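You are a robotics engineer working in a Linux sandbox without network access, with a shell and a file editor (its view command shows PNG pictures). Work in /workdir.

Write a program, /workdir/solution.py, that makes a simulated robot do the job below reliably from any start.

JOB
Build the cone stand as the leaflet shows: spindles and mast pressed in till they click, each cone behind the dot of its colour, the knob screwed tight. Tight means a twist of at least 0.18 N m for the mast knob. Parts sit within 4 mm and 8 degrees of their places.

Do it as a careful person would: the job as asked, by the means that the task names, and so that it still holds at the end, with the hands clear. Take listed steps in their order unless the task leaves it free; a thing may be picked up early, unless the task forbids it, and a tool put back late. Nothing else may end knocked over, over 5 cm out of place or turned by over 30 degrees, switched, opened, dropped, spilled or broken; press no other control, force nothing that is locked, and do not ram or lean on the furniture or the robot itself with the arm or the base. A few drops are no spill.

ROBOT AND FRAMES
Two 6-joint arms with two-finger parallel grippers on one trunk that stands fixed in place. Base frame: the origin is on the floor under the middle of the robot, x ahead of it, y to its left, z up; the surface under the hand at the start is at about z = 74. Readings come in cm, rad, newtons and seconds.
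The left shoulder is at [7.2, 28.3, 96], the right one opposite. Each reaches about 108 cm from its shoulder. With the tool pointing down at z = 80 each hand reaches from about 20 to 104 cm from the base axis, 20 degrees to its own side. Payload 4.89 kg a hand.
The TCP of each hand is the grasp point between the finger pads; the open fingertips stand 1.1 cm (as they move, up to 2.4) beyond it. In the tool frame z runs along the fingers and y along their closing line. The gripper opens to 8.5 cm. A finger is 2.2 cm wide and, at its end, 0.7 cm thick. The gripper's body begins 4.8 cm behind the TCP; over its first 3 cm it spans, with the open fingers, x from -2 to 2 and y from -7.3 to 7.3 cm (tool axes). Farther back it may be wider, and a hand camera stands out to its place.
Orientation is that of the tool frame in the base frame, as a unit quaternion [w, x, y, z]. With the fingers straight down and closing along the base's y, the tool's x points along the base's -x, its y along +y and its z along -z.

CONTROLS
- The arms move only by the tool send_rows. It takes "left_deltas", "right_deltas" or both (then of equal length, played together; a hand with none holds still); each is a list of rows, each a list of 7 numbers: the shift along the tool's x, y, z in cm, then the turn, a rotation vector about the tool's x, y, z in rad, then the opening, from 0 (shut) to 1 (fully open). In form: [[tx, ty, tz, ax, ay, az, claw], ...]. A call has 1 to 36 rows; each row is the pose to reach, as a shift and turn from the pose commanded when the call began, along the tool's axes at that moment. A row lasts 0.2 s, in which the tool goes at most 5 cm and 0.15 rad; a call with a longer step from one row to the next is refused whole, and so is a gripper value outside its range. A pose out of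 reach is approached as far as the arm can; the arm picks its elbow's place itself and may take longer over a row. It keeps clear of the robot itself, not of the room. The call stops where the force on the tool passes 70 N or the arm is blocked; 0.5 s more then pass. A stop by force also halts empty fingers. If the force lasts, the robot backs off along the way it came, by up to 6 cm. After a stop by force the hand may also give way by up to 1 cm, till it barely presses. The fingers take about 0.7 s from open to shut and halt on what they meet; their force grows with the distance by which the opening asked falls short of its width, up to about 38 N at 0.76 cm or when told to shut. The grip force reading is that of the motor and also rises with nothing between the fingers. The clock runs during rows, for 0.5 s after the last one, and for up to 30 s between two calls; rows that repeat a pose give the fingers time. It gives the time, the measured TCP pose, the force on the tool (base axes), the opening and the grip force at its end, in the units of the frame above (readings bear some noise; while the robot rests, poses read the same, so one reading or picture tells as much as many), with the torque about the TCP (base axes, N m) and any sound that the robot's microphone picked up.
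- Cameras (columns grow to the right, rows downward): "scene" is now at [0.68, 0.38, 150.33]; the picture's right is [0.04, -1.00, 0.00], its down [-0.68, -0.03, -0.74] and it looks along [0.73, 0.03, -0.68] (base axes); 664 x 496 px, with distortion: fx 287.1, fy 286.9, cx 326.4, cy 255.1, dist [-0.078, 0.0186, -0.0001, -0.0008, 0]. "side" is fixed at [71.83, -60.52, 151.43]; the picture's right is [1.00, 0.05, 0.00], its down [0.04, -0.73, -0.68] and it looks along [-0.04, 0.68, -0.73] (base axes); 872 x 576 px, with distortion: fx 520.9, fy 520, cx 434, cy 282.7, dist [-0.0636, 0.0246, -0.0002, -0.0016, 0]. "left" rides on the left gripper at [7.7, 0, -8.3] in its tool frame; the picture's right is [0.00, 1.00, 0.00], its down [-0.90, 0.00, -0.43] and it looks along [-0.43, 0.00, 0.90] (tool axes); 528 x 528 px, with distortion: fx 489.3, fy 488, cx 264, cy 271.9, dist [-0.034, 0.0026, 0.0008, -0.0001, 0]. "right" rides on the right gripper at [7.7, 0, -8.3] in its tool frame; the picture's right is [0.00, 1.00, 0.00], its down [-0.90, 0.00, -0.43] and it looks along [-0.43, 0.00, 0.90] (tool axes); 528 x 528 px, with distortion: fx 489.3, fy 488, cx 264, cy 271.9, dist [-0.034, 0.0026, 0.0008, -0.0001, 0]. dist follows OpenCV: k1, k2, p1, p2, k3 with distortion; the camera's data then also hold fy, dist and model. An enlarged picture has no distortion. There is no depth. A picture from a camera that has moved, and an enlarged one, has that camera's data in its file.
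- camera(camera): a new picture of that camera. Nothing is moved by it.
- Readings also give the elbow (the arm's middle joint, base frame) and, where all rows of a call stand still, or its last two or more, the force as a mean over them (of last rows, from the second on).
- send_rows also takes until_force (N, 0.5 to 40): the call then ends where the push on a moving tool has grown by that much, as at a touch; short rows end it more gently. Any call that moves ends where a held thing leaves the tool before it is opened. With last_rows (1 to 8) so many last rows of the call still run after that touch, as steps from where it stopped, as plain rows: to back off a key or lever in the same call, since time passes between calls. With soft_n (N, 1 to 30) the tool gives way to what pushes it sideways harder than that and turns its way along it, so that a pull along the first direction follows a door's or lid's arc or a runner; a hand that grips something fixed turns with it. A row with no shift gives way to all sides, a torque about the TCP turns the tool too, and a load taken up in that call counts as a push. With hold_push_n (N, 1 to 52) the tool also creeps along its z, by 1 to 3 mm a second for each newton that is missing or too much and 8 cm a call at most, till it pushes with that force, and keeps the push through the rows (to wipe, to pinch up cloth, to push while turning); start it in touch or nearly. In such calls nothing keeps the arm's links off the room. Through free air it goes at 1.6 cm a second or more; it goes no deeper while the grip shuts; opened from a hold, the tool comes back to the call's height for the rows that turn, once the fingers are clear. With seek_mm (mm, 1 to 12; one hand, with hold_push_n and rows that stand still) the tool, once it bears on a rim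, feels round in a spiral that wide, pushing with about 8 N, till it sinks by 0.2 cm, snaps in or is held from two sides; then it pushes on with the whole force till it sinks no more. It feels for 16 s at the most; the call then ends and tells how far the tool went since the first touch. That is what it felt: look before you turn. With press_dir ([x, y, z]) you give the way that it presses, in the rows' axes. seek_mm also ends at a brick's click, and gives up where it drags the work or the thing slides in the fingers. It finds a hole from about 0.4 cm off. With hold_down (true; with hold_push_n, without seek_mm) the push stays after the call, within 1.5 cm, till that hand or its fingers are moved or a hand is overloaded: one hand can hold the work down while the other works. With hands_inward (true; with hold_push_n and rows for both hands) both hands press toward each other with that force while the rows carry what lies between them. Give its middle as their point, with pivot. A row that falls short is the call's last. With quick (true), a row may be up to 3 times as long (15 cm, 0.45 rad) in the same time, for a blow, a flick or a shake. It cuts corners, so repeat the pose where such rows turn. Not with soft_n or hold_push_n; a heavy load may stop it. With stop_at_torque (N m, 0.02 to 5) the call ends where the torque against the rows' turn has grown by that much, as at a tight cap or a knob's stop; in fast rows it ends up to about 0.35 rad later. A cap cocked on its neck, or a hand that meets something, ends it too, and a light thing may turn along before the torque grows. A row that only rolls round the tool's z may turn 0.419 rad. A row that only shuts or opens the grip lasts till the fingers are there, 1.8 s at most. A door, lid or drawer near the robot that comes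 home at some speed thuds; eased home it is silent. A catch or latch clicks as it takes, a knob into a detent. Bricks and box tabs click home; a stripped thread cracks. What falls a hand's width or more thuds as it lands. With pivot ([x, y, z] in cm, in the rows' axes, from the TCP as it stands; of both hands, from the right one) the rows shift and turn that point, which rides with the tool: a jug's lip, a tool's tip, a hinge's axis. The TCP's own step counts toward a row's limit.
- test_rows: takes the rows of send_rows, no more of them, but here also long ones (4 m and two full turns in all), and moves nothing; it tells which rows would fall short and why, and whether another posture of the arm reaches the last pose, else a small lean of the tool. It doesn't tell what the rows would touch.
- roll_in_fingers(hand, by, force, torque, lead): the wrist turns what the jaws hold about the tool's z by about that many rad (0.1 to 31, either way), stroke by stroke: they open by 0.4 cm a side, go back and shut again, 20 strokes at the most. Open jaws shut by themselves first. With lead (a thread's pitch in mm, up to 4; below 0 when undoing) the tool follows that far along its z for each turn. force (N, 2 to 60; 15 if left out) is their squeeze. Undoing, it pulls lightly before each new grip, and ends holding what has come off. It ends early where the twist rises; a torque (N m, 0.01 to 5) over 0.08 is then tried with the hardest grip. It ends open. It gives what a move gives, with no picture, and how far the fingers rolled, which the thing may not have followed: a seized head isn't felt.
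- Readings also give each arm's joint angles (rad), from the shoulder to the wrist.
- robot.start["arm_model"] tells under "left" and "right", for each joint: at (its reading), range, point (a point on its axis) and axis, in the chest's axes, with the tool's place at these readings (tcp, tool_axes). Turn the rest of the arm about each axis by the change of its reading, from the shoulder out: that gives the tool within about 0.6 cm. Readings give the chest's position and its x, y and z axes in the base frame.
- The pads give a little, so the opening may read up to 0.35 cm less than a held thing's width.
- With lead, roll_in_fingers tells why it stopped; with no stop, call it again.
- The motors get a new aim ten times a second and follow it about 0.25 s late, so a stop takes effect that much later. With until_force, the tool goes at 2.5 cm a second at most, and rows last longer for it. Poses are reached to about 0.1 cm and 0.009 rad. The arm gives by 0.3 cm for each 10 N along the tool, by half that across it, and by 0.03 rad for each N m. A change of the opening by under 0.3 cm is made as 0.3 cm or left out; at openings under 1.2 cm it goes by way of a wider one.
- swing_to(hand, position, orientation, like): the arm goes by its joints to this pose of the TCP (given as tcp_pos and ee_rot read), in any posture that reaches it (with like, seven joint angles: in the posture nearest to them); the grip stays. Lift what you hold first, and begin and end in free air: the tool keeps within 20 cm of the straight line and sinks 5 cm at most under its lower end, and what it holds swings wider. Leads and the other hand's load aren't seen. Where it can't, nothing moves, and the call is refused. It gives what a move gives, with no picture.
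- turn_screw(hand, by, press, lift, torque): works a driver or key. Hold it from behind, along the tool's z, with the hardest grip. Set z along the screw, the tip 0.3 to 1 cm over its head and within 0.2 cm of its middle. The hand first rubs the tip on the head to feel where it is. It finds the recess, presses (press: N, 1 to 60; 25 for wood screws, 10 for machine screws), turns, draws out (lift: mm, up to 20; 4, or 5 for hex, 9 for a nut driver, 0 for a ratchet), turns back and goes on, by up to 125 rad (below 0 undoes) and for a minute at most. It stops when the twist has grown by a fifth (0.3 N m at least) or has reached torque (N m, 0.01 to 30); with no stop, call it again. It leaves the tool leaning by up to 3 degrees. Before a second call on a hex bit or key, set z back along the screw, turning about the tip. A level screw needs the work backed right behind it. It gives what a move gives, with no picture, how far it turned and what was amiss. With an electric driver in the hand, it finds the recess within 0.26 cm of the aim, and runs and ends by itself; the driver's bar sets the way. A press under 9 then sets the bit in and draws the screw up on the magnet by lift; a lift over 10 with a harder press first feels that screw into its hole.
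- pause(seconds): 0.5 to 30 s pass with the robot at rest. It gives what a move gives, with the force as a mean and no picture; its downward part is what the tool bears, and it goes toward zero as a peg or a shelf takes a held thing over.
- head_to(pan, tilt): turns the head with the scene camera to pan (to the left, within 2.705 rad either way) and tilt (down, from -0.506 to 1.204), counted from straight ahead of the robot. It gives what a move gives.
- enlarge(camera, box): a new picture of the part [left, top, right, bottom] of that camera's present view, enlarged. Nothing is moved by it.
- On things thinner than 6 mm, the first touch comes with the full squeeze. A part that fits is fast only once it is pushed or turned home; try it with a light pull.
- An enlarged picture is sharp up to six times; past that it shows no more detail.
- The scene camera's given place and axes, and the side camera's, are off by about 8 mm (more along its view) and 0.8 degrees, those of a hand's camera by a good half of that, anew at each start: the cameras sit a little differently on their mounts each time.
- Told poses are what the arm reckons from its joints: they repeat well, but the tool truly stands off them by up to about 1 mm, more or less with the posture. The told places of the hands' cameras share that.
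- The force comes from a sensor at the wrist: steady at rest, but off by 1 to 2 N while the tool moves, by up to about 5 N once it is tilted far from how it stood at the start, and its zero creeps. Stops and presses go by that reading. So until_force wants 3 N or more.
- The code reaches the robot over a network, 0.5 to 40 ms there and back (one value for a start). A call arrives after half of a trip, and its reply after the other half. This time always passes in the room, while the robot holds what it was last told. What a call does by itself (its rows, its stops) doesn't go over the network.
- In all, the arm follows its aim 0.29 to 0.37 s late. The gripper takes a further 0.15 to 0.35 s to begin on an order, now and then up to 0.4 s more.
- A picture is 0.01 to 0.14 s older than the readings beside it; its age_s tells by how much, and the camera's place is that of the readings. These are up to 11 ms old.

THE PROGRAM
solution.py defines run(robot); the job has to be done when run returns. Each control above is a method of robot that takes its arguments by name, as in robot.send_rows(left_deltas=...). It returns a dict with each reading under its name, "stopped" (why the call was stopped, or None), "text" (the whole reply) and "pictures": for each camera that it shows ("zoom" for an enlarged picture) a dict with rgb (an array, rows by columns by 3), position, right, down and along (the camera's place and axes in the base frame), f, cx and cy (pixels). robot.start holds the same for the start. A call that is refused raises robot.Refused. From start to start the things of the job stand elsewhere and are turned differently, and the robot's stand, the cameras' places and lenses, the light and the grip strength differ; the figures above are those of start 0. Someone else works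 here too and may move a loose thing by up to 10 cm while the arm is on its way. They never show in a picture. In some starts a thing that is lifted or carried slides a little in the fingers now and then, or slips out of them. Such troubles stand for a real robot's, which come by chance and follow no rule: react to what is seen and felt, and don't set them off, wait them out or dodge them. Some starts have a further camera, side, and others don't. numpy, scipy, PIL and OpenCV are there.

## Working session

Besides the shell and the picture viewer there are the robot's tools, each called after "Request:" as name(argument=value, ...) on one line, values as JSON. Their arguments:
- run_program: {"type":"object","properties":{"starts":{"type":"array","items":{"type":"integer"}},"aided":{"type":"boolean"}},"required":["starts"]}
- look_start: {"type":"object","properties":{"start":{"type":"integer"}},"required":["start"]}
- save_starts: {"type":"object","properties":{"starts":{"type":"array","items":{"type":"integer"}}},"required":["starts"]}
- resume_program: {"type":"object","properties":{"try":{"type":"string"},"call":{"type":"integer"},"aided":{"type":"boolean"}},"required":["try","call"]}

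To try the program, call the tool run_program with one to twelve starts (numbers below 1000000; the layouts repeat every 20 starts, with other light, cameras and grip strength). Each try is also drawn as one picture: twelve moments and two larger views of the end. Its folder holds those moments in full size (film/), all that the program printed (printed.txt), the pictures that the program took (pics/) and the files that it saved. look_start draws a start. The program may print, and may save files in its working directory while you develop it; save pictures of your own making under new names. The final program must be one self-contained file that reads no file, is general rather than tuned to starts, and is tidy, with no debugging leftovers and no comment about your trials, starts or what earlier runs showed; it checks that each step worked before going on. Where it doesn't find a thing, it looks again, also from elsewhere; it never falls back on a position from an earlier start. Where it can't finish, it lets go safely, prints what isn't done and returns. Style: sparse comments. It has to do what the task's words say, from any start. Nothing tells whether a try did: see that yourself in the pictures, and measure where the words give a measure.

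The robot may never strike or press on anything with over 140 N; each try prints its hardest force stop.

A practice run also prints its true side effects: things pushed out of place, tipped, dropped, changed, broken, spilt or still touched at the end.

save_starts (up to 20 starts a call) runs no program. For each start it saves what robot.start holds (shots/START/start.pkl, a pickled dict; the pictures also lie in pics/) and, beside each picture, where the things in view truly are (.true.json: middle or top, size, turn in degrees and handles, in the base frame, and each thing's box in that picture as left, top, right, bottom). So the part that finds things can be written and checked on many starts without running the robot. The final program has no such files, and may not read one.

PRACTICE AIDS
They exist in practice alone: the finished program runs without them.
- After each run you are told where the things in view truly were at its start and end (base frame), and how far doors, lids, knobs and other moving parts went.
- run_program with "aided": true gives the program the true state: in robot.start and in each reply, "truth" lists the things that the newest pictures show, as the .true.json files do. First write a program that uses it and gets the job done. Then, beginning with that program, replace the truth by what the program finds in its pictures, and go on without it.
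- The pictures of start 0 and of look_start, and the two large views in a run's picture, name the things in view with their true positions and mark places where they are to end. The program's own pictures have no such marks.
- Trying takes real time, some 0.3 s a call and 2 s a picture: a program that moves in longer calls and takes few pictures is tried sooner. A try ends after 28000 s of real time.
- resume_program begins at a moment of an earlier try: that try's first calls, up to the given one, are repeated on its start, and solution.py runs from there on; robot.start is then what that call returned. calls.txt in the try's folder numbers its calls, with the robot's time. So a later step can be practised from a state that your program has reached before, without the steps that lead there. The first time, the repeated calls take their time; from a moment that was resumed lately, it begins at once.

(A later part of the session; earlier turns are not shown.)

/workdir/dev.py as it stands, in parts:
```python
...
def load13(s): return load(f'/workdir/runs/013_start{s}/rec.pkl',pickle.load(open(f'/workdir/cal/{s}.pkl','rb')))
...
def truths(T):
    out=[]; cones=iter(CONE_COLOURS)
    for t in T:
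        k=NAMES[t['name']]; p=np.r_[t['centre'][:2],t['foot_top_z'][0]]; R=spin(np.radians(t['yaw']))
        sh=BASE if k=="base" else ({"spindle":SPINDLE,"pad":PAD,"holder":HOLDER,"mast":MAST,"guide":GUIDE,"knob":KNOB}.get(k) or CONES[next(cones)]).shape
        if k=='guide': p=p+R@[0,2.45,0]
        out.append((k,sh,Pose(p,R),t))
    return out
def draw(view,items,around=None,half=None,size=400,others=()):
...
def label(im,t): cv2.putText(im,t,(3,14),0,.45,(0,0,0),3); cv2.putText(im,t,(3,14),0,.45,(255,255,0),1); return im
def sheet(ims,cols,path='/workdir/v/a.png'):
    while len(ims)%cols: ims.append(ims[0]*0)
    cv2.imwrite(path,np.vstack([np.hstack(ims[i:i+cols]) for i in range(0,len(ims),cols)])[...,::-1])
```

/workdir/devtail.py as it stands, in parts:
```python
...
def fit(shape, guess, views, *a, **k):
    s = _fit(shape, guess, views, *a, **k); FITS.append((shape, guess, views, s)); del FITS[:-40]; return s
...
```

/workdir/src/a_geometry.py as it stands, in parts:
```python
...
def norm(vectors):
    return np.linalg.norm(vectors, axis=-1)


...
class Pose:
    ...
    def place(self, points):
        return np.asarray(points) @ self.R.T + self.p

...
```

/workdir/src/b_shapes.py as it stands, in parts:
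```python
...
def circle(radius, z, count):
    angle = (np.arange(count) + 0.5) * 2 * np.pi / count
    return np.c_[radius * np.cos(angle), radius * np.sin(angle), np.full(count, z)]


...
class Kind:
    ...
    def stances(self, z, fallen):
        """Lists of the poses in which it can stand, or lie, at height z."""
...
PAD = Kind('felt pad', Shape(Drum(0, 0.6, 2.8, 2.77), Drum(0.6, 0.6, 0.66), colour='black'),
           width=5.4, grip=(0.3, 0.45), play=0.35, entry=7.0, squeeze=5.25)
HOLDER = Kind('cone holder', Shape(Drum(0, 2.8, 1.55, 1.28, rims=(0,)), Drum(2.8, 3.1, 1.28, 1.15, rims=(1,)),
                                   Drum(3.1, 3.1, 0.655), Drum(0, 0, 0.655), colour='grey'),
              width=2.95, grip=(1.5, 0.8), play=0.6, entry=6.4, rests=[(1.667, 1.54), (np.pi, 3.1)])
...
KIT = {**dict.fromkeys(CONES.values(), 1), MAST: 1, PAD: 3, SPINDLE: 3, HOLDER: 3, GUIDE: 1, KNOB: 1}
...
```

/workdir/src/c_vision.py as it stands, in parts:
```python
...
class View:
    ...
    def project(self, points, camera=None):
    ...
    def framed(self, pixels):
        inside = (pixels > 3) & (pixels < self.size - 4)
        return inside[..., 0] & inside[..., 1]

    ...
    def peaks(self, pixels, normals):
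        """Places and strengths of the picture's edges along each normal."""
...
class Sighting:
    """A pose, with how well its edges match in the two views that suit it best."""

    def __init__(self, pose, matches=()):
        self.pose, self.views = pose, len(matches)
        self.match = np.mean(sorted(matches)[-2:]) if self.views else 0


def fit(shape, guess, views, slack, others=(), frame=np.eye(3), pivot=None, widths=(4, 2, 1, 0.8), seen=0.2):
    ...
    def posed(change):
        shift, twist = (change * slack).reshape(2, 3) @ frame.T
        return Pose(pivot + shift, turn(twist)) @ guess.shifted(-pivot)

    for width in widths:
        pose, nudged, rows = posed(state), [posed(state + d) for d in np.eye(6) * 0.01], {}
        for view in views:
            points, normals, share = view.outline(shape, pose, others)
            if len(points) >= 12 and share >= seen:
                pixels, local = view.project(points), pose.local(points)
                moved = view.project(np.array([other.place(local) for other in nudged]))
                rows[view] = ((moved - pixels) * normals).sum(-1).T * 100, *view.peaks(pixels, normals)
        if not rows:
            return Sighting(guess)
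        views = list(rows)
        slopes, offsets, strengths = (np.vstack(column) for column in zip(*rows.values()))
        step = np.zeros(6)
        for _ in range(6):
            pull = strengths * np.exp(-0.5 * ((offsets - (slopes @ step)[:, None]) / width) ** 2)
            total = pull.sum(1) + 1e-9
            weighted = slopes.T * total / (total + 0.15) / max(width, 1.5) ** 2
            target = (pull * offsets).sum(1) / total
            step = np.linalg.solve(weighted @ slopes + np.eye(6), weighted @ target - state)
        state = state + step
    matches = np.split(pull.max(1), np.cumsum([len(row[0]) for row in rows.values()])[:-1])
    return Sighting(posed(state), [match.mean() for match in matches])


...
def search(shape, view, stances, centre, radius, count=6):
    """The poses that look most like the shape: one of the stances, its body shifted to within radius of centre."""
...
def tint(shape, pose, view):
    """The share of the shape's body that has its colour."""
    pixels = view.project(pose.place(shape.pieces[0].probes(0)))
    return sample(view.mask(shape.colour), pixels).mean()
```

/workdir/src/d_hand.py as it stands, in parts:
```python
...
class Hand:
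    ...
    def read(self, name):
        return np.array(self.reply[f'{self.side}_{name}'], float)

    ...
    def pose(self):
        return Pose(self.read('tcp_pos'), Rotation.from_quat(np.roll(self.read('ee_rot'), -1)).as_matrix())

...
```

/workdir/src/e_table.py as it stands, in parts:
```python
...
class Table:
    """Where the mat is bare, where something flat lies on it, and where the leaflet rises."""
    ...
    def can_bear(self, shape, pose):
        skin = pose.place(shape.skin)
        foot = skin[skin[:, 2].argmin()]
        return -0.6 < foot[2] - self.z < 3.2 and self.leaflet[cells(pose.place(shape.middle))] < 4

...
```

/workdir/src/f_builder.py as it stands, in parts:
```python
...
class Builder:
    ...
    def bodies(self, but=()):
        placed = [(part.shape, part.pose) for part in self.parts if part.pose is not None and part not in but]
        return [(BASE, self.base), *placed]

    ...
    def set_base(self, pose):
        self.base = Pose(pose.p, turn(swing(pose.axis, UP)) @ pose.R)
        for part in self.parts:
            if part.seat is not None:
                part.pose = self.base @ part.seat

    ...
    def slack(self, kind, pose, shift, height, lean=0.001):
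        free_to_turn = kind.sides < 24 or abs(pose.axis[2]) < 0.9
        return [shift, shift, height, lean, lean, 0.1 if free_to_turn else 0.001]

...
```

```bash
cd /workdir && cat src/f_builder.py
```

```text
# The job

TABLE_Z = 74.
SURVEY = (48, -30), (68, -30), (68, 30), (48, 30), (48, 0), (66, 0)
WIDE_SURVEY = (58, 48), (76, 16), (58, 14), (36, 20), (36, -20), (58, -14), (76, -16), (58, -52)
CALIBRATION = (0, 0, -0.35), (-1.2, 0, -0.1), (0, 0.35, 0), (1.2, 0, -0.1), (0, -0.35, 0)
LIKELY, SURE = 0.36, 0.48
TIGHT = 0.25


class Builder:
    def __init__(self, robot):
        self.hands = [Hand(robot, side) for side in ('left', 'right')]
        self.parts = [Part(kind) for kind, count in KIT.items() for _ in range(count)]
        self.base, self.table = None, None
        self.high = self.hands[0].home.p[2]

    # What is where

    def bodies(self, but=()):
        placed = [(part.shape, part.pose) for part in self.parts if part.pose is not None and part not in but]
        return [(BASE, self.base), *placed]

    def relief(self, but=(), floor=None):
        return Relief(self.table.heights(floor), self.bodies(but))

    def set_base(self, pose):
        self.base = Pose(pose.p, turn(swing(pose.axis, UP)) @ pose.R)
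        for part in self.parts:
            if part.seat is not None:
                part.pose = self.base @ part.seat

    def find_base(self, views, centre, radius, others=()):
        stances = [turned.raised(self.table.z if self.table else TABLE_Z) for turned in turns(72)]
        for view in views:
            sightings = [fit(BASE, pose, [view], [0.5, 0.5, 0.7, 0.002, 0.002, 0.05], others, widths=(8, 4, 2, 1, 0.8),
                             seen=0.4) for pose in search(BASE, view, stances, centre, radius)]
            best = max(sightings, key=lambda sighting: sighting.match, default=None)
            if best and best.match > SURE:
                self.set_base(best.pose)
                return True
        return False

    def track_base(self, hand, view):
        """Measures the stand anew and gives its pose as this hand sees it."""
        fixed = [part for part in self.parts if part.seat is not None and part.kind in (SPINDLE, MAST, GUIDE)]
        stand = Group([(BASE, Pose())] + [(part.shape, part.seat) for part in fixed])
        others = self.bodies(but=fixed)[1:] + ([(hand.load.shape, view.tool @ hand.hold)] if hand.load else [])
        slack, best = [0.4, 0.4, 0.1, 0.002, 0.002, 0.02], None
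        for shift in sorted(square_grid(0.6, 0.6), key=norm):
            sighting = fit(stand, self.base.shifted(shift), [view], slack, others, widths=(8, 4, 2, 1, 0.8), seen=0.05)
            best = sighting if best is None or sighting.match > best.match else best
            if best.match > SURE:
                break
        if best.match < 0.3:
            raise BaseMoved('the base is not where it was')
        self.set_base(best.pose)
        return best.pose

    def slack(self, kind, pose, shift, height, lean=0.001):
        free_to_turn = kind.sides < 24 or abs(pose.axis[2]) < 0.9
        return [shift, shift, height, lean, lean, 0.1 if free_to_turn else 0.001]

    def find(self, kind, views, centre, radius, more_views=()):
        """Gives poses to the parts of this kind that have none, as far as the pictures show them."""
        missing = [part for part in self.parts if part.kind is kind and part.pose is None]
        shape, others, found = kind.shape, self.bodies(), []
        known = [other.place(body.middle) for body, other in others]

        def distinct():
            kept = []
            for sighting in sorted(found, key=lambda sighting: -sighting.match):
                middle = sighting.pose.place(shape.middle)
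                if all(norm(middle - other.pose.place(shape.middle)) > kind.width for other in kept):
                    kept.append(sighting)
            return kept[:len(missing)]

        for fallen, view in itertools.product((False, True), views):
            sure = [sighting.pose for sighting in distinct() if sighting.match > SURE]
            if len(sure) == len(missing):
                break
            taken = np.array(known + [pose.place(shape.middle) for pose in sure])
            for stances in kind.stances(self.table.z + (1.7 if kind is PAD and radius > 30 else 0.6), fallen):
                for pose in search(shape, view, stances, centre, radius):
                    if norm(taken - pose.place(shape.middle)).min() < 1.4:
                        continue
                    slack, widths = self.slack(kind, pose, 0.7, 1), (8, 4, 2, 1, 0.8)
                    first = fit(shape, pose, [view], slack, others, seen=0.4)
                    if first.match > 0.28 and tint(shape, first.pose, view) > 0.4:
                        sighting = fit(shape, first.pose, [*views, *more_views], slack, others, widths=widths, seen=0.5)
                        if sighting.match > LIKELY and self.table.can_bear(shape, sighting.pose):
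                            found.append(sighting)
        for part, sighting in zip(missing, distinct()):
            part.pose = sighting.pose

    def examine(self, part, views):
        """Measures a loose part's pose from close by."""
        shape, others = part.shape, self.bodies(but=[part])
        body = part.pose.place(shape.pieces[0].probes(0).mean(0))
        guesses = [part.pose] + (search(shape, views[0], [part.pose], body, 2, 1) if len(views) == 1 else [])
        best = max((fit(shape, guess, views, self.slack(part.kind, guess, 0.3, 0.3), others, widths=(6, 3, 1.5, 0.8))
                    for guess in guesses), key=lambda sighting: sighting.match)
        leaning = fit(shape, best.pose, views, self.slack(part.kind, best.pose, 0.3, 0.4, 0.15), others,
                      widths=(6, 3, 1.5, 0.8))
        best = leaning if leaning.match > best.match + 0.1 else best
        if best.match < LIKELY or tint(shape, best.pose, views[0]) < 0.25:
            part.lose(part.middle)
            raise Trouble(f'the {part.kind.name} is not where it was')
        part.pose = best.pose

    # Looking round

    def clear_for(self, hand):
        for other in self.hands:
            if other is not hand:
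                self.park(other)

    def rise(self, hand, z):
        if hand.pose.p[2] < z - 0.2:
            hand.go(hand.pose.at_height(z))

    def park(self, hand):
        if norm(hand.pose.p - hand.home.p) > 1:
            self.rise(hand, self.high - 7)
            hand.go(hand.home)

    def overview(self, x, y, yaw=0, hand=None):
        pose = Pose([x, y, self.high], spin(yaw) @ DOWN)
        hand = hand or max(self.hands, key=lambda hand: hand.spare_reach(pose) + 10 * (hand.pose.p[0] > 45))
        self.clear_for(hand)
        self.rise(hand, self.high - 7)
        hand.opening = hand.opening if hand.load else FULL_OPENING
        hand.go(pose)
        return hand.look()

    def look_from_two_sides(self, point, hand=None):
        return [self.overview(point[0] - 8, point[1] + 9 * side, -0.6 * side, hand) for side in (1, -1)]

    def calibrate(self, hand):
        """Finds how the camera sits on the hand from several views of the base, and gives those views."""
        self.clear_for(hand)
        middle, views = self.base.place(BASE_MARKS.mean(0)), []
        heading = spin(hand.joints(Pose(middle, DOWN))[3])
        for yaw, aside, ahead in CALIBRATION:
            axes = heading @ turn([aside, ahead, 0]) @ spin(yaw) @ DOWN @ MOUNT.R
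            pose = Pose(middle, axes) @ Pose(-35 * UP) @ MOUNT.inverse()
            hand.go(pose.at_height(max(pose.p[2], self.base.p[2] + 24.5)))
            views.append(hand.look())

        def unpack(x):
            return MOUNT @ Pose(x[:3], turn(x[3:6])), Pose(self.base.p + x[6:9], spin(x[9]) @ self.base.R)

        def errors(x):
            mount, base = unpack(x)
            misses = [view.project(base.place(BASE_MARKS), view.tool @ mount) - pixels for view, pixels in marks]
            return np.r_[np.ravel(misses), x[:3] / 3, x[3:6] / 0.03]

        base = self.base
        for shifts in square_grid(1, 1), [0], [0]:
            marks = []
            for view in views:
                best = max((fit(BASE, base.shifted(shift), [view], [1, 1, 1, 0.01, 0.01, 0.02],
                                widths=(8, 4, 2, 1, 0.8), seen=0.6) for shift in shifts), key=lambda s: s.match)
                if best.match > SURE:
                    marks.append((view, view.project(best.pose.place(BASE_MARKS))))
            if len(marks) < 4:
                return []
            result = least_squares(errors, np.zeros(10), loss='soft_l1', f_scale=0.5)
            hand.mount, base = unpack(result.x)
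        self.set_base(base)
        return views if np.std(result.fun) < 0.5 else []

    def survey(self):
        for hand in self.hands:
            self.rise(hand, self.high)
        views = [self.overview(x, y, hand=self.hands[y < 0]) for x, y in SURVEY]
        centre, further, close_views = np.array([70., 0, 0]), list(WIDE_SURVEY), []
        fresh = views[::-1]
        for hand in self.hands:
            while not (found := fresh is None or self.find_base(fresh, centre, 60)) or not (new := self.calibrate(hand)):
                if not further:
                    raise Trouble('the base was not found')
                fresh = [self.overview(*spot) for spot in ([SURVEY[-1]] if found else []) + [further.pop(0)]]
                views += fresh
            close_views, fresh = close_views + new, None
        self.table = Table(views + close_views, self.base)
        for kind in KIT:
            self.find(kind, views[::-1] if kind in (PAD, SPINDLE, HOLDER) else views, centre, 60, close_views)
        return close_views

    def hunt(self, part):
        """Looks for a part, first where it was last seen, then over the whole table."""
        if part.last_seen is not None:
            self.find(part.kind, self.look_from_two_sides(part.last_seen), part.last_seen, 20)
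        for x, y in sorted(SURVEY + WIDE_SURVEY, key=lambda spot: norm(np.array(spot) + [10, 0] - part.hint[:2])):
            if any(other.kind is part.kind and other.pose is not None and other.seat is None for other in self.parts):
                return
            self.find(part.kind, [self.overview(x, y)], np.array([x + 15., y, 0]), 32)
        if part.pose is None:
            raise GiveUp(f'the {part.kind.name} was not found')

    def refind_base(self, hand):
        others = [(hand.load.shape, hand.pose @ hand.hold)] if hand.load else []
        views = self.look_from_two_sides(self.base.p, hand)
        if not self.find_base(views, self.base.p, 16, others):
            raise Trouble('the base was not found')

    # Moving parts

    def travel(self, hand, goal):
        """Goes to goal over the top of all that is in the way."""
        self.clear_for(hand)
        relief, jaws, start = self.relief(), fingers(hand.opening, hand.opening), hand.pose

        def body(pose):
            load = (pose @ hand.hold).place(hand.load.shape.skin) if hand.load else np.zeros((0, 3))
            return np.vstack([hand.body(pose, jaws), load])

        z = self.table.z + 11.5 + max(pose.p[2] - body(pose)[:, 2].min() for pose in (start, goal))
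        while True:
            up, over = (hand.within_reach(pose.at_height(max(z, pose.p[2]))) for pose in (start, goal))
            if z > self.high + 4 or max(relief.depth(body(pose))[2] for pose in [up, *hand.path(up, over)]) < -1.2:
                break
            z += 1.5
        self.rise(hand, up.p[2])
        hand.go(over)
        if over.p[2] > goal.p[2] + 0.2:
            hand.go(goal)

    def coaxial(self, goal):
        return [part for part in self.parts if part.seat is not None and norm((part.pose.p - goal.p) * FLAT) < 1]

    def plan(self, part, goals, tilts, screwing=False):
        """The hand, the grip and the part's turn that suit both ends of the way best, or None."""
        kind, options = part.kind, []
        here, there = self.relief([part], part.span[0]), self.relief([part, *self.coaxial(goals[0])])
        for hand, tilt, twist in itertools.product(self.hands, tilts, kind.twists):
            grip, takes = grip_pose(kind, twist, tilt), []
            for turned in kind.alike:
                tool = part.pose @ turned @ grip
                tried = sum(norm(tool.p - bad.p) < 1.5 and abs(tool.R[:, 1] @ bad.R[:, 1]) > 0.85
                            for bad in part.failed_grips)
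                takes.append(rate(hand, tool, kind, here)[0] + 6 * tried)
            if min(takes) < np.inf:
                cost = min(takes) + best_release(hand, grip, kind, goals, there, screwing)[0]
                options.append((cost, hand, grip, kind.alike[int(np.argmin(takes))]))
        best = min(options, key=lambda option: option[0], default=[np.inf])
        return best[1:] if best[0] < np.inf else None

    def take(self, part, hand, grip, turned):
        kind = part.kind
        part.pose = part.pose @ turned

        def above(height):
            tool = part.pose @ grip
            tips = tool.place(fingers(kind.width, kind.opening).skin)[:, 2].min()
            return hand.within_reach(tool.raised(height - tips))

        hand.opening = kind.opening
        self.travel(hand, above(max(part.span[1] + 5, self.table.z + 11.5)))
        views = [hand.look()]
        self.examine(part, views)
        hand.go(above(views[0].tool.p[2] - fingertip(kind.width)).at_height(hand.pose.p[2]))
        hand.lower(above(part.span[1] + 0.8).p[2], force=7, gently=0)
        views.append(hand.look())
        self.examine(part, views)

        tool = part.pose @ grip
        cost, lift = rate(hand, tool, kind, self.relief([part], part.span[0]))
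        part.failed_grips.append(tool)
        if cost == np.inf:
            raise Trouble(f'there is no room to grip the {kind.name}')
        hand.settle(tool.at_height(hand.pose.p[2]))
        if hand.lower(tool.p[2] + lift) > 0.3:
            raise Trouble(f'the fingers met something beside the {kind.name}')
        hand.set_opening(kind.squeeze)
        if abs(hand.width - kind.width) > 0.45:
            raise Trouble(f'the {kind.name} is not between the fingers')
        part.failed_grips.clear()

        # The flat fingers centre the part and square it to their faces.
        seen, point = hand.pose.inverse() @ part.pose, kind.grip[0] * UP
        R = pitch(rotvec(seen.R @ grip.R)[1]) @ grip.R.T
        hand.load, hand.hold = part, Pose(seen.place(point) * [1, 0, 1] - R @ point, R)
        part.lose(part.middle)

    def check_hold(self, hand, view):
        """Makes sure that the part is still held, and follows it where it has slid in the fingers."""
        kind, held, axes = hand.load.kind, view.tool @ hand.hold, view.tool.R
        pivot = held.place(kind.grip[0] * UP)
        best = fit(kind.shape, held, [view], [0.03, 0.04, 0.03, 0.003, 0.003, 0.005], frame=axes, pivot=pivot)
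        slid = max((fit(kind.shape, held.shifted(axes @ shift), [view], [0.3, 0.05, 0.3, 0.005, 0.1, 0.01], frame=axes,
                        pivot=pivot + axes @ shift, widths=(10, 5, 2, 0.8))
                    for shift in itertools.product((-0.4, 0, 0.4), [0], (-0.4, 0, 0.5, 1))), key=lambda s: s.match)
        best = slid if slid.match > best.match + 0.12 else best
        if abs(hand.width - kind.width) > 0.5 or (kind is PAD and tint(kind.shape, best.pose, view) < 0.5):
            raise Trouble(f'the {kind.name} is no longer held')
        if best.match > 0.25:
            hand.hold = view.tool.inverse() @ best.pose

    def carry(self, hand, goals, hover, screwing=False):
        """Brings the held part above the best of the goals, looks, and gives that goal's number and the view."""
        relief = self.relief(self.coaxial(goals[0]))
        cost, best = best_release(hand, hand.hold.inverse(), hand.load.kind, goals, relief, screwing)
        if cost == np.inf:
            raise Trouble(f'the {hand.load.kind.name} cannot be put in as it is held')
        self.travel(hand, (goals[best] @ hand.hold.inverse()).raised(hover))
        view = hand.look()
        self.check_hold(hand, view)
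        return best, view

    def let_go(self, hand):
        part = hand.load
        part.pose, hand.load = hand.pose @ hand.hold, None
        hand.set_opening(part.kind.opening)
        self.rise(hand, max(hand.pose.p[2] + 3, part.span[1] + 5.5))

    def free_spots(self):
        """Bare places on the mat, those in front of the base first."""
        crowded = cv2.dilate(np.uint8(self.relief().layers[..., -1] > self.table.z + 0.1), disc(4))
        spots = self.table.points[::16, ::16][crowded[::16, ::16] == 0]
        return spots[np.argsort(norm(spots - self.base.p + [22, 0, 0]))][:8]

    def set_down(self, hand, goals):
        goal = goals[self.carry(hand, goals, 3)[0]]
        tool = goal @ hand.hold.inverse()
        hand.go(tool.raised(2))
        hand.lower(tool.p[2] - 0.3, force=4, gently=0.9)
        self.let_go(hand)

    def move_aside(self, part):
        """Stands the part on the bare mat, or lays it there if it is upside down."""
        rest = Pose()
        if part.pose.axis[2] < -0.5:
            tilt, height = part.kind.rests[0]
            rest = Pose(height * UP, pitch(tilt))
        tilts = TILTS if part.pose.axis[2] > 0.8 else STEEP_TILTS
        for spot in self.free_spots():
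            goals = [Pose(spot) @ turned @ rest @ side for turned in turns(12)
                     for side in turns(1 if rest.p[2] == 0 else 2)]
            if plan := self.plan(part, goals, tilts):
                self.take(part, *plan)
                return self.set_down(plan[0], goals)
        raise GiveUp(f'the {part.kind.name} cannot be gripped where it lies')

    # Putting together

    def insert(self, hand, goal):
        """Lowers the held part onto its seat, feeling for the way in where it catches."""
        kind, tool = hand.load.kind, goal @ hand.hold.inverse()
        z, left = tool.p[2], 0.7 if kind.clicks else 0.4
        hand.sounds.clear()
        hand.settle(tool.raised(kind.entry + 0.6), hand.hold.p)
        if kind is KNOB:
            hand.lower(z + 0.3, force=4, gently=2)
            return
        if hand.lower(z + kind.entry - 0.6, gently=2) < 0.3:
            hand.lower(z - 0.1)
        for _ in range(3):
            if hand.pose.p[2] - z < left or kind is PAD or 'snap' in hand.sounds:
                return
            hand.press(8, rows=2, seek_mm=5)
            hand.lower(hand.pose.p[2] - max(hand.pose.p[2] - z + 0.1, 0))
        if hand.pose.p[2] - z > kind.entry - 0.5:
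            raise Trouble(f'the {kind.name} does not go in')

    def click(self, hand):
        for force in 15, 21:
            if 'snap' not in hand.sounds:
                hand.press(force)
        return 'snap' in hand.sounds

    def push_home(self, hand, part):
        """Presses a part that has not gone all the way: on its top, or round the spindle that it hangs on."""
        kind = part.kind
        hand.set_opening({PAD: 2.2, HOLDER: 1.6, GUIDE: 1.6}.get(kind, 0.))
        tool = hand.pose
        tool = tool.shifted(part.pose.place(kind.shape.bounds[1][2] * UP) - tool.place(fingertip(hand.width) * UP))
        hand.settle(tool.at_height(hand.pose.p[2]))
        hand.lower(tool.p[2] - 0.1, force=8, gently=1)
        if kind.clicks:
            hand.press(30)
        self.rise(hand, part.span[1] + 9)
        hand.set_opening(kind.opening)

    def screw(self, hand):
        """Runs the knob down stroke by stroke, then tightens it in small steps while measuring the twist.

        The hand presses throughout, since the twist would otherwise spring the mast from its catch."""
        part, step = hand.load, 0.41
        axis = hand.hold.place(KNOB.grip[0] * UP) * FLAT
        centre = hand.pose.place(axis)
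        hand.press(4, rows=3)
        tips = hand.pose.p[2] + (hand.pose @ hand.hold).p[2] * 0
        count = max(int((hand.roll(hand.pose) + ROLL_LIMIT) / 0.14), 1)
        angles = np.arange(1, min(count, 36) + 1) * 0.14
        hand.send([np.r_[axis - spin(a) @ axis, 0, 0, a] for a in angles], hold_push_n=4)
        turned, twist = angles[-1], 0
        part.pose, hand.load = self.base @ part.goal, None

        while twist < TIGHT:
            if turned > 9 * 2 * np.pi:
                raise Trouble('the knob does not tighten')
            hand.set_opening(KNOB.width + 1.2)
            height = tips - 0.1 * min(turned / (2 * np.pi), 6) + 0.1
            back = ROLL_LIMIT - hand.roll(hand.pose)
            hand.send([(0, 0, -0.3, 0, 0, 0)])
            hand.send([(0, 0, 0, 0, 0, -a) for a in np.linspace(0, back, int(back / step) + 2)[1:]] + [(0, 0, 0, 0, 0, -back)])
            upright = turn(swing(hand.pose.axis, -UP)) @ hand.pose.R
            hand.settle(Pose(centre, upright).at_height(height))
            hand.set_opening(0.)
            if abs(hand.width - KNOB.width) > 0.3:
                raise Trouble('the knob is not on the mast')
            room = hand.roll(hand.pose) + ROLL_LIMIT
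            run = min(room, 5.3 * 2 * np.pi - turned)
            if run > 0.3:
                hand.send([(0, 0, 0, 0, 0, a) for a in np.linspace(0, run, int(run / step) + 2)[1:]], hold_push_n=4)
                turned += run
                continue
            hand.press(3.5, rows=3, hold_down=True)
            zero, twist = hand.read('torque')[2], 0
            while twist < TIGHT and room > 0.25:
                angle = 0.22 if twist < 0.05 else 0.06
                hand.send([(0, 0, 0, 0, 0, angle)] * 3, hold_push_n=3.5, hold_down=True)
                turned, room, twist = turned + angle, room - angle, hand.read('torque')[2] - zero
        hand.set_opening(KNOB.opening)
        self.rise(hand, hand.pose.p[2] + 6)

    def sits(self, hand, part):
        view = hand.look()
        goal = self.track_base(hand, view) @ part.goal
        part.pose = self.base @ part.goal
        sighting = fit(part.shape, goal, [view], self.slack(part.kind, goal, 0.1, 0.25), self.bodies(but=[part]))
        off = sighting.pose.place(part.shape.middle) - goal.place(part.shape.middle)
        return sighting.match > 0.3 and norm(off * FLAT) < 0.35 and abs(off[2]) < 0.35

    def put_in(self, part, seat):
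        kind, screwing = part.kind, part.kind is KNOB
        seats = [seat @ turned for turned in kind.alike]
        upright = part.pose.axis[2] > 0.8
        tilts = TILTS if upright else STEEP_TILTS if kind.clicks else ()
        plan = self.plan(part, [self.base @ s for s in seats], tilts, screwing)
        if plan is None:
            return self.move_aside(part)
        hand = plan[0]
        self.take(part, *plan)
        for _ in range(3):
            best, view = self.carry(hand, [self.base @ s for s in seats], kind.entry + 2, screwing)
            try:
                base = self.track_base(hand, view)
                break
            except BaseMoved:
                self.refind_base(hand)
        else:
            raise Trouble('the base cannot be measured')
        part.goal = seats[best]
        self.insert(hand, base @ part.goal)
        if screwing:
            self.screw(hand)
        else:
            clicked = not kind.clicks or self.click(hand)
            self.let_go(hand)
            if not clicked or not self.sits(hand, part):
                part.pose = self.base @ part.goal
                self.push_home(hand, part)
                if not self.sits(hand, part) or (kind.clicks and 'snap' not in hand.sounds):
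                    part.lose(part.middle)
                    raise Trouble(f'the {kind.name} does not sit in its place')
        part.seat = part.goal
        self.set_base(self.base)

    def recover(self):
        """Gets both hands empty and clear after a step has gone wrong."""
        for hand in self.hands:
            part = hand.load
            if part is not None and abs(hand.width - part.kind.width) < 0.45:
                spots = self.free_spots()
                goals = [Pose(spot) @ turned for spot in spots[:2] for turned in turns(12)]
                try:
                    self.set_down(hand, goals)
                except Trouble:
                    pass
            if hand.load is not None:
                hand.load.lose((hand.pose @ hand.hold).p)
                hand.load = None
            hand.set_opening(max(hand.opening, min(hand.width + 1.5, FULL_OPENING)))
            self.rise(hand, min(hand.pose.p[2] + 10, self.high))

    def step(self, kind, seat):
        for _ in range(8):
            loose = [part for part in self.parts if part.kind is kind and part.seat is None]
            try:
                known = [part for part in loose if part.pose is not None]
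                if not known:
                    self.hunt(loose[0])
                    continue
                part = min(known, key=lambda part: norm(part.middle - self.base.place(seat.p)))
                self.put_in(part, seat)
                if part.seat is not None:
                    return
            except GiveUp:
                raise
            except Trouble:
                self.recover()
        raise GiveUp(f'the {kind.name} would not go into its place')

    def dot_colours(self, views):
        dots = self.base.place(BASE_MARKS[3:6])
        votes = {colour: sum(sample(view.mask(colour), view.project(dots)) for view in views) for colour in CONE_COLOURS}
        return max(itertools.permutations(CONE_COLOURS), key=lambda order: sum(votes[c][k] for k, c in enumerate(order)))

    def build(self, steps):
        colours = self.dot_colours(self.survey())
        cones = [CONES[colour] for colour in colours]
        for kinds, z in ([SPINDLE] * 3, 0.4), ([PAD] * 3, PLATE), ([HOLDER] * 3, PLATE + 0.6), (cones, PLATE + 0.6):
            steps += [(kind, Pose((*hole, z))) for kind, hole in zip(kinds, HOLES)]
        steps += [(kind, Pose((*SOCKET, PLATE + z))) for kind, z in ((MAST, 0), (GUIDE, SHOULDER), (KNOB, SHOULDER + 2.2))]
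        for kind, seat in steps:
            self.step(kind, seat)


def run(robot):
    builder = Builder(robot)
    try:
        builder.build([])
    except Trouble as trouble:
        left = ', '.join(part.kind.name for part in builder.parts if part.seat is None)
        print(f'Not finished: {trouble}. Not in place: {left}.')
        builder.recover()
    for hand in builder.hands:
        builder.park(hand)
```

```bash
cd /workdir && cat > t_ly.py <<'E'
from dev import *
class Rb: pass
ims=[]
for s in 11,16:
    start,H,V=load13(s); T=truths(start['truth']); Rb.start=start; b=Builder(Rb)
    views=[v for v in V if v.tag=='survey']; close=[v for v in V if v.tag=='cal']; c=np.array([70.,0,0])
    b.set_base(T[0][2]); b.table=Table(V,b.base)
    for k,sh,po,t in T:
        if k=='holder':
            print(s,t)
            if abs(t['foot_top_z'][1]-t['foot_top_z'][0]-3.1)>0.05 or t.get('tilt',0)>20 or 1:
                cc=np.array(t['centre'])
                for i,v in enumerate(views):
                    if v.framed(v.project(cc)):
                        res=[]
                        for st in HOLDER.stances(74.6,False)+HOLDER.stances(74.6,True):
                            ps=search(sh,v,st,cc,4)
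                            fs=[fit(sh,p,[v],b.slack(HOLDER,p,.7,1),b.bodies(),seen=.4) for p in ps]
                            fs=sorted(fs,key=lambda f:-f.match)
                            res.append(fs[0] if fs else None)
                        print('   view',i,[None if f is None else '%.2f t%.2f d%.1f'%(f.match,tint(sh,f.pose,v),norm(f.pose.place(sh.middle)-cc)) for f in res])
                        f=max([f for f in res if f],key=lambda f:f.match,default=None)
                        if len(ims)<18: ims.append(label(draw(v,[(sh,f.pose)] if f else [],cc,5,250),'%d v%d'%(s,i)))
sheet(ims,6)
E
python3 t_ly.py
```

```text
11 {'name': 'cone holder', 'centre': [64.4, 28.8, 75.3], 'size': [3.1, 3.1, 3.1], 'yaw': -91.0, 'tilt': 95, 'foot_top_z': [73.1, 77.4]}
   view 3 ['0.10 t0.94 d2.0', '0.59 t0.05 d3.5', '0.19 t0.86 d1.0']
   view 4 ['0.17 t1.00 d0.8', '0.41 t0.40 d2.5', '0.29 t1.00 d0.6']
   view 5 ['0.14 t0.94 d0.7', '0.52 t1.00 d0.7', '0.14 t0.83 d1.9']
11 {'name': 'cone holder', 'centre': [81.0, 29.7, 77.2], 'size': [3.1, 3.1, 3.1], 'yaw': -90.0, 'tilt': 0, 'foot_top_z': [75.7, 78.8]}
   view 3 ['0.74 t0.98 d0.8', '0.46 t0.89 d1.8', '0.29 t1.00 d1.3']
   view 4 ['0.78 t0.89 d0.8', '0.45 t0.89 d1.0', '0.27 t1.00 d1.4']
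   view 5 ['0.00 t0.67 d4.7', '0.00 t1.00 d4.9', '0.00 t0.95 d4.3']
11 {'name': 'cone holder', 'centre': [79.1, 41.7, 75.5], 'size': [3.1, 3.1, 3.1], 'yaw': -75.0, 'tilt': 0, 'foot_top_z': [74.0, 77.1]}
   view 3 ['0.64 t1.00 d0.4', '0.26 t1.00 d0.5', '0.28 t1.00 d0.4']
   view 4 ['0.69 t1.00 d0.3', '0.37 t1.00 d0.1', '0.22 t0.56 d2.8']
16 {'name': 'cone holder', 'centre': [81.3, 29.2, 75.3], 'size': [3.1, 3.1, 3.1], 'yaw': -116.0, 'tilt': 95, 'foot_top_z': [73.1, 77.4]}
   view 3 ['0.15 t0.97 d1.2', '0.60 t0.97 d6.2', '0.23 t1.00 d6.3']
   view 4 ['0.20 t0.94 d1.2', '0.54 t0.98 d0.6', '0.21 t0.95 d1.9']
   view 5 ['0.00 t1.00 d6.6', '0.00 t1.00 d1.8', '0.00 t1.00 d7.7']
16 {'name': 'cone holder', 'centre': [64.2, 27.9, 77.2], 'size': [3.1, 3.1, 3.1], 'yaw': -96.0, 'tilt': 0, 'foot_top_z': [75.7, 78.8]}
   view 3 ['0.68 t1.00 d0.9', '0.42 t1.00 d1.6', '0.33 t1.00 d1.2']
   view 4 ['0.77 t0.89 d0.5', '0.30 t0.84 d1.6', '0.30 t0.91 d1.1']
   view 5 ['0.80 t0.99 d0.6', '0.41 t0.99 d2.1', '0.32 t0.94 d1.3']
16 {'name': 'cone holder', 'centre': [61.2, 40.5, 75.3], 'size': [3.1, 3.1, 3.1], 'yaw': 154.0, 'tilt': 95, 'foot_top_z': [73.1, 77.4]}
   view 3 ['0.20 t1.00 d0.8', '0.59 t1.00 d0.2', '0.26 t1.00 d1.9']
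   view 4 ['0.16 t0.52 d6.3', '0.47 t1.00 d0.4', '0.19 t1.00 d1.5']
```

View /workdir/v/a.png

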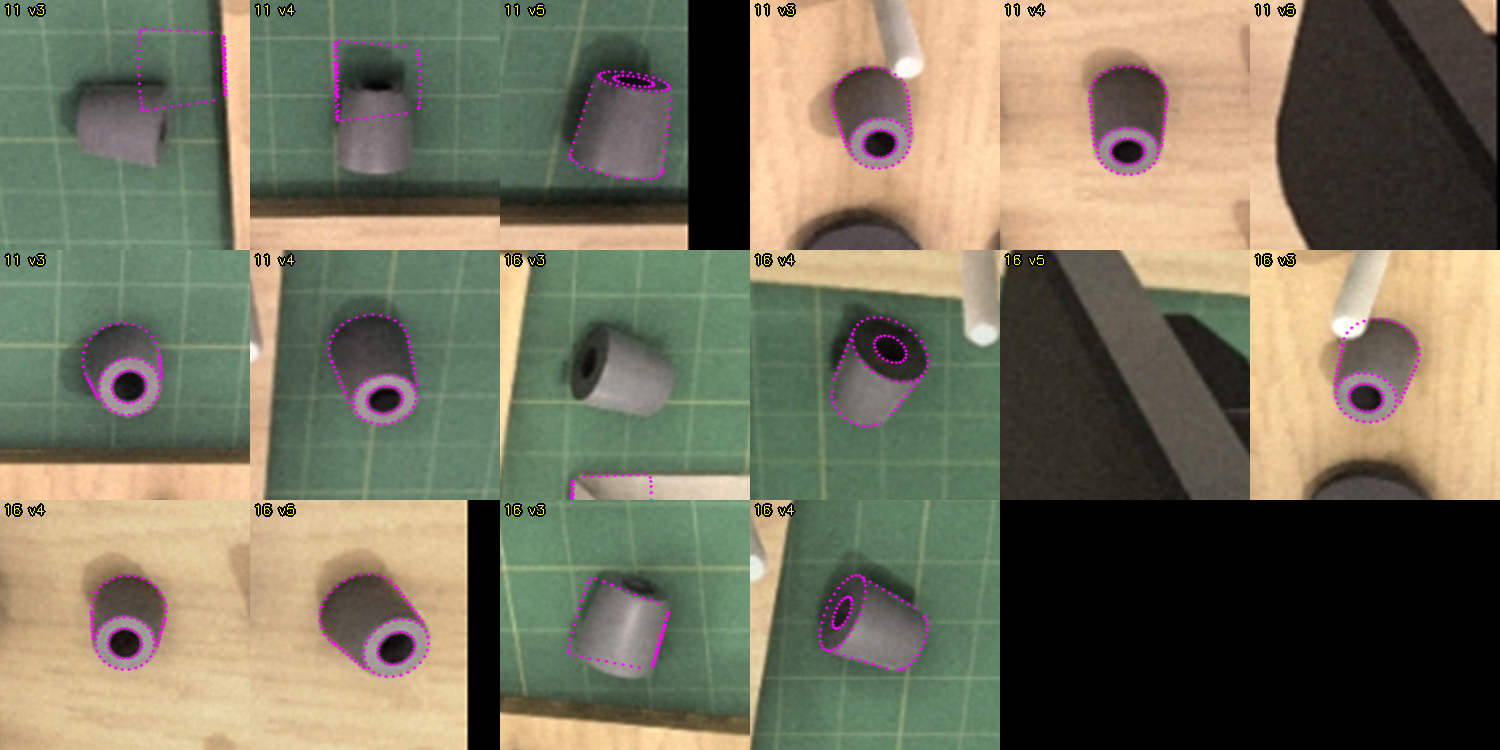

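```bash
cd /workdir && python3 - <<'E'
import re
s=open('src/c_vision.py').read()
s=s.replace('''    """A pose, with how well its edges match in the two views that suit it best."""

    def __init__(self, pose, matches=()):
        self.pose, self.views = pose, len(matches)
        self.match = np.mean(sorted(matches)[-2:]) if self.views else 0
''','''    """A pose, with how well its edges match in the two views that suit it best: all, and in the worst direction."""

    def __init__(self, pose, matches=()):
        self.pose, self.views = pose, len(matches)
        self.match, self.worst = np.mean(sorted(matches)[-2:], 0) if matches else (0, 0)
''')
s=s.replace('''                rows[view] = ((moved - pixels) * normals).sum(-1).T * 100, *view.peaks(pixels, normals)
''','''                rows[view] = normals, ((moved - pixels) * normals).sum(-1).T * 100, *view.peaks(pixels, normals)
''')
s=s.replace('''        slopes, offsets, strengths = (np.vstack''','''        normals, slopes, offsets, strengths = (np.vstack''')
s=s.replace('''    matches = np.split(pull.max(1), np.cumsum([len(row[0]) for row in rows.values()])[:-1])
    return Sighting(posed(state), [match.mean() for match in matches])
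''','''    facing = (normals @ circle(1, 0, 16)[:8, :2].T) ** 4 + 1e-4
    cuts = np.cumsum([len(row[0]) for row in rows.values()])[:-1]
    return Sighting(posed(state), [(match.mean(), (match @ weights / weights.sum(0)).min())
                                   for match, weights in zip(np.split(pull.max(1), cuts), np.split(facing, cuts))])
''')
open('src/c_vision.py','w').write(s)
E
cat > t_fp.py <<'E'
from dev import *
class Rb: pass
import collections
R=collections.defaultdict(list)
for s in map(int,sys.argv[1:]):
    start,H,V=load13(s); T=truths(start['truth']); Rb.start=start; b=Builder(Rb)
    views=[v for v in V if v.tag=='survey']; close=[v for v in V if v.tag=='cal']; c=np.array([70.,0,0])
    b.set_base(T[0][2]); b.table=Table(V,b.base)
    for kind in KIT:
        sh=kind.shape
        for fallen in False,True:
            for v in views[1:5:3] if fallen else views:
                for st in kind.stances(74+(1.7 if kind is PAD else .6),fallen):
                    for p in search(sh,v,st,c,60,4):
                        sl=b.slack(kind,p,.7,1)
                        f=fit(sh,p,[v],sl,b.bodies(),seen=.4)
                        if f.match>.28 and tint(sh,f.pose,v)>.4:
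                            g=fit(sh,f.pose,views+close,sl,b.bodies(),widths=(8,4,2,1,.8),seen=.5)
                            if g.match<.3 or not b.table.can_bear(sh,g.pose): continue
                            d=min((norm((g.pose.place(sh.middle)-tt['centre'])[:2]),(tt['tilt']>45)==fallen) for _,s2,po,tt in T if s2 is sh)
                            print(s,kind.name.replace(' ','_'),'F' if fallen else 'U','true' if d[0]<.6 and d[1] else 'false','%.2f %.2f %.2f %.2f %d %.1f %.2f'%(f.match,f.worst,g.match,g.worst,g.views,d[0],tint(sh,g.pose,v)),flush=True)
E
(timeout 560 python3 t_fp.py 11 0 3 > /tmp/fp1.txt & timeout 560 python3 t_fp.py 16 5 8 > /tmp/fp2.txt; wait); cat > /tmp/sum.py <<'E'
import collections,numpy as np,glob
R=collections.defaultdict(list)
for f in glob.glob('/tmp/fp?.txt'):
    for l in open(f):
        w=l.split(); R[w[1],w[2],w[3]].append(list(map(float,w[4:])))
np.set_printoptions(precision=2,suppress=True,linewidth=200)
for k in sorted(R):
    a=np.array(R[k])
    if k[2]=='true': print(k,len(a),'match',np.percentile(a[:,2],[0,50]),'worst',np.percentile(a[:,3],[0,50]),'1st worst',np.percentile(a[:,1],[0,50]),'tint',a[:,6].min())
    else: print(k,len(a),[tuple(r) for r in a[np.argsort(-a[:,3])][:5][:,[2,3,4,5,6]].tolist()])
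E
python3 /tmp/sum.py; cut -d' ' -f1 /tmp/fp?.txt | uniq -c
```

```text
('blue_cone', 'U', 'true') 16 match [0.53 0.59] worst [0.48 0.56] 1st worst [0.41 0.58] tint 0.61
('cone_holder', 'F', 'false') 11 [(0.5, 0.27, 1.0, 57.3, 0.99), (0.5, 0.27, 1.0, 57.3, 0.99), (0.4, 0.26, 9.0, 18.9, 1.0), (0.33, 0.25, 2.0, 0.0, 1.0), (0.34, 0.23, 5.0, 50.2, 1.0)]
('cone_holder', 'F', 'true') 1 match [0.46 0.46] worst [0.38 0.38] 1st worst [0.48 0.48] tint 0.99
('cone_holder', 'U', 'true') 40 match [0.55 0.65] worst [0.42 0.56] 1st worst [0.37 0.62] tint 0.89
('felt_pad', 'U', 'true') 61 match [0.5  0.62] worst [0.41 0.56] 1st worst [0.27 0.62] tint 0.81
('knob', 'F', 'false') 5 [(0.36, 0.33, 3.0, 0.1, 1.0), (0.37, 0.33, 2.0, 0.0, 0.99), (0.36, 0.32, 2.0, 0.0, 1.0), (0.35, 0.31, 2.0, 0.2, 1.0), (0.33, 0.29, 3.0, 0.1, 1.0)]
('knob', 'U', 'true') 14 match [0.52 0.59] worst [0.48 0.56] 1st worst [0.53 0.64] tint 0.95
('mast', 'F', 'false') 3 [(0.36, 0.23, 3.0, 12.3, 1.0), (0.34, 0.08, 9.0, 11.8, 1.0), (0.31, 0.07, 3.0, 12.5, 1.0)]
('red_cone', 'U', 'true') 16 match [0.49 0.54] worst [0.48 0.49] 1st worst [0.37 0.53] tint 0.78
('spindle', 'F', 'false') 5 [(0.3, 0.2, 4.0, 16.2, 1.0), (0.32, 0.08, 4.0, 59.5, 1.0), (0.36, 0.08, 8.0, 47.6, 1.0), (0.35, 0.05, 6.0, 46.2, 1.0), (0.35, 0.04, 6.0, 46.2, 1.0)]
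('spindle', 'U', 'true') 38 match [0.35 0.46] worst [0.31 0.38] 1st worst [0.3  0.42] tint 0.65
('thread_guide', 'U', 'false') 9 [(0.32, 0.22, 2.0, 2.4, 0.56), (0.36, 0.21, 2.0, 1.7, 0.55), (0.34, 0.19, 2.0, 1.7, 0.5), (0.3, 0.17, 2.0, 2.4, 0.75), (0.38, 0.16, 2.0, 5.5, 0.69)]
('thread_guide', 'U', 'true') 33 match [0.5  0.53] worst [0.35 0.48] 1st worst [0.38 0.44] tint 0.6
('yellow_cone', 'U', 'true') 20 match [0.5  0.53] worst [0.45 0.48] 1st worst [0.23 0.53] tint 0.4
     42 11
     48 0
     51 3
     44 16
     45 5
     42 8
```

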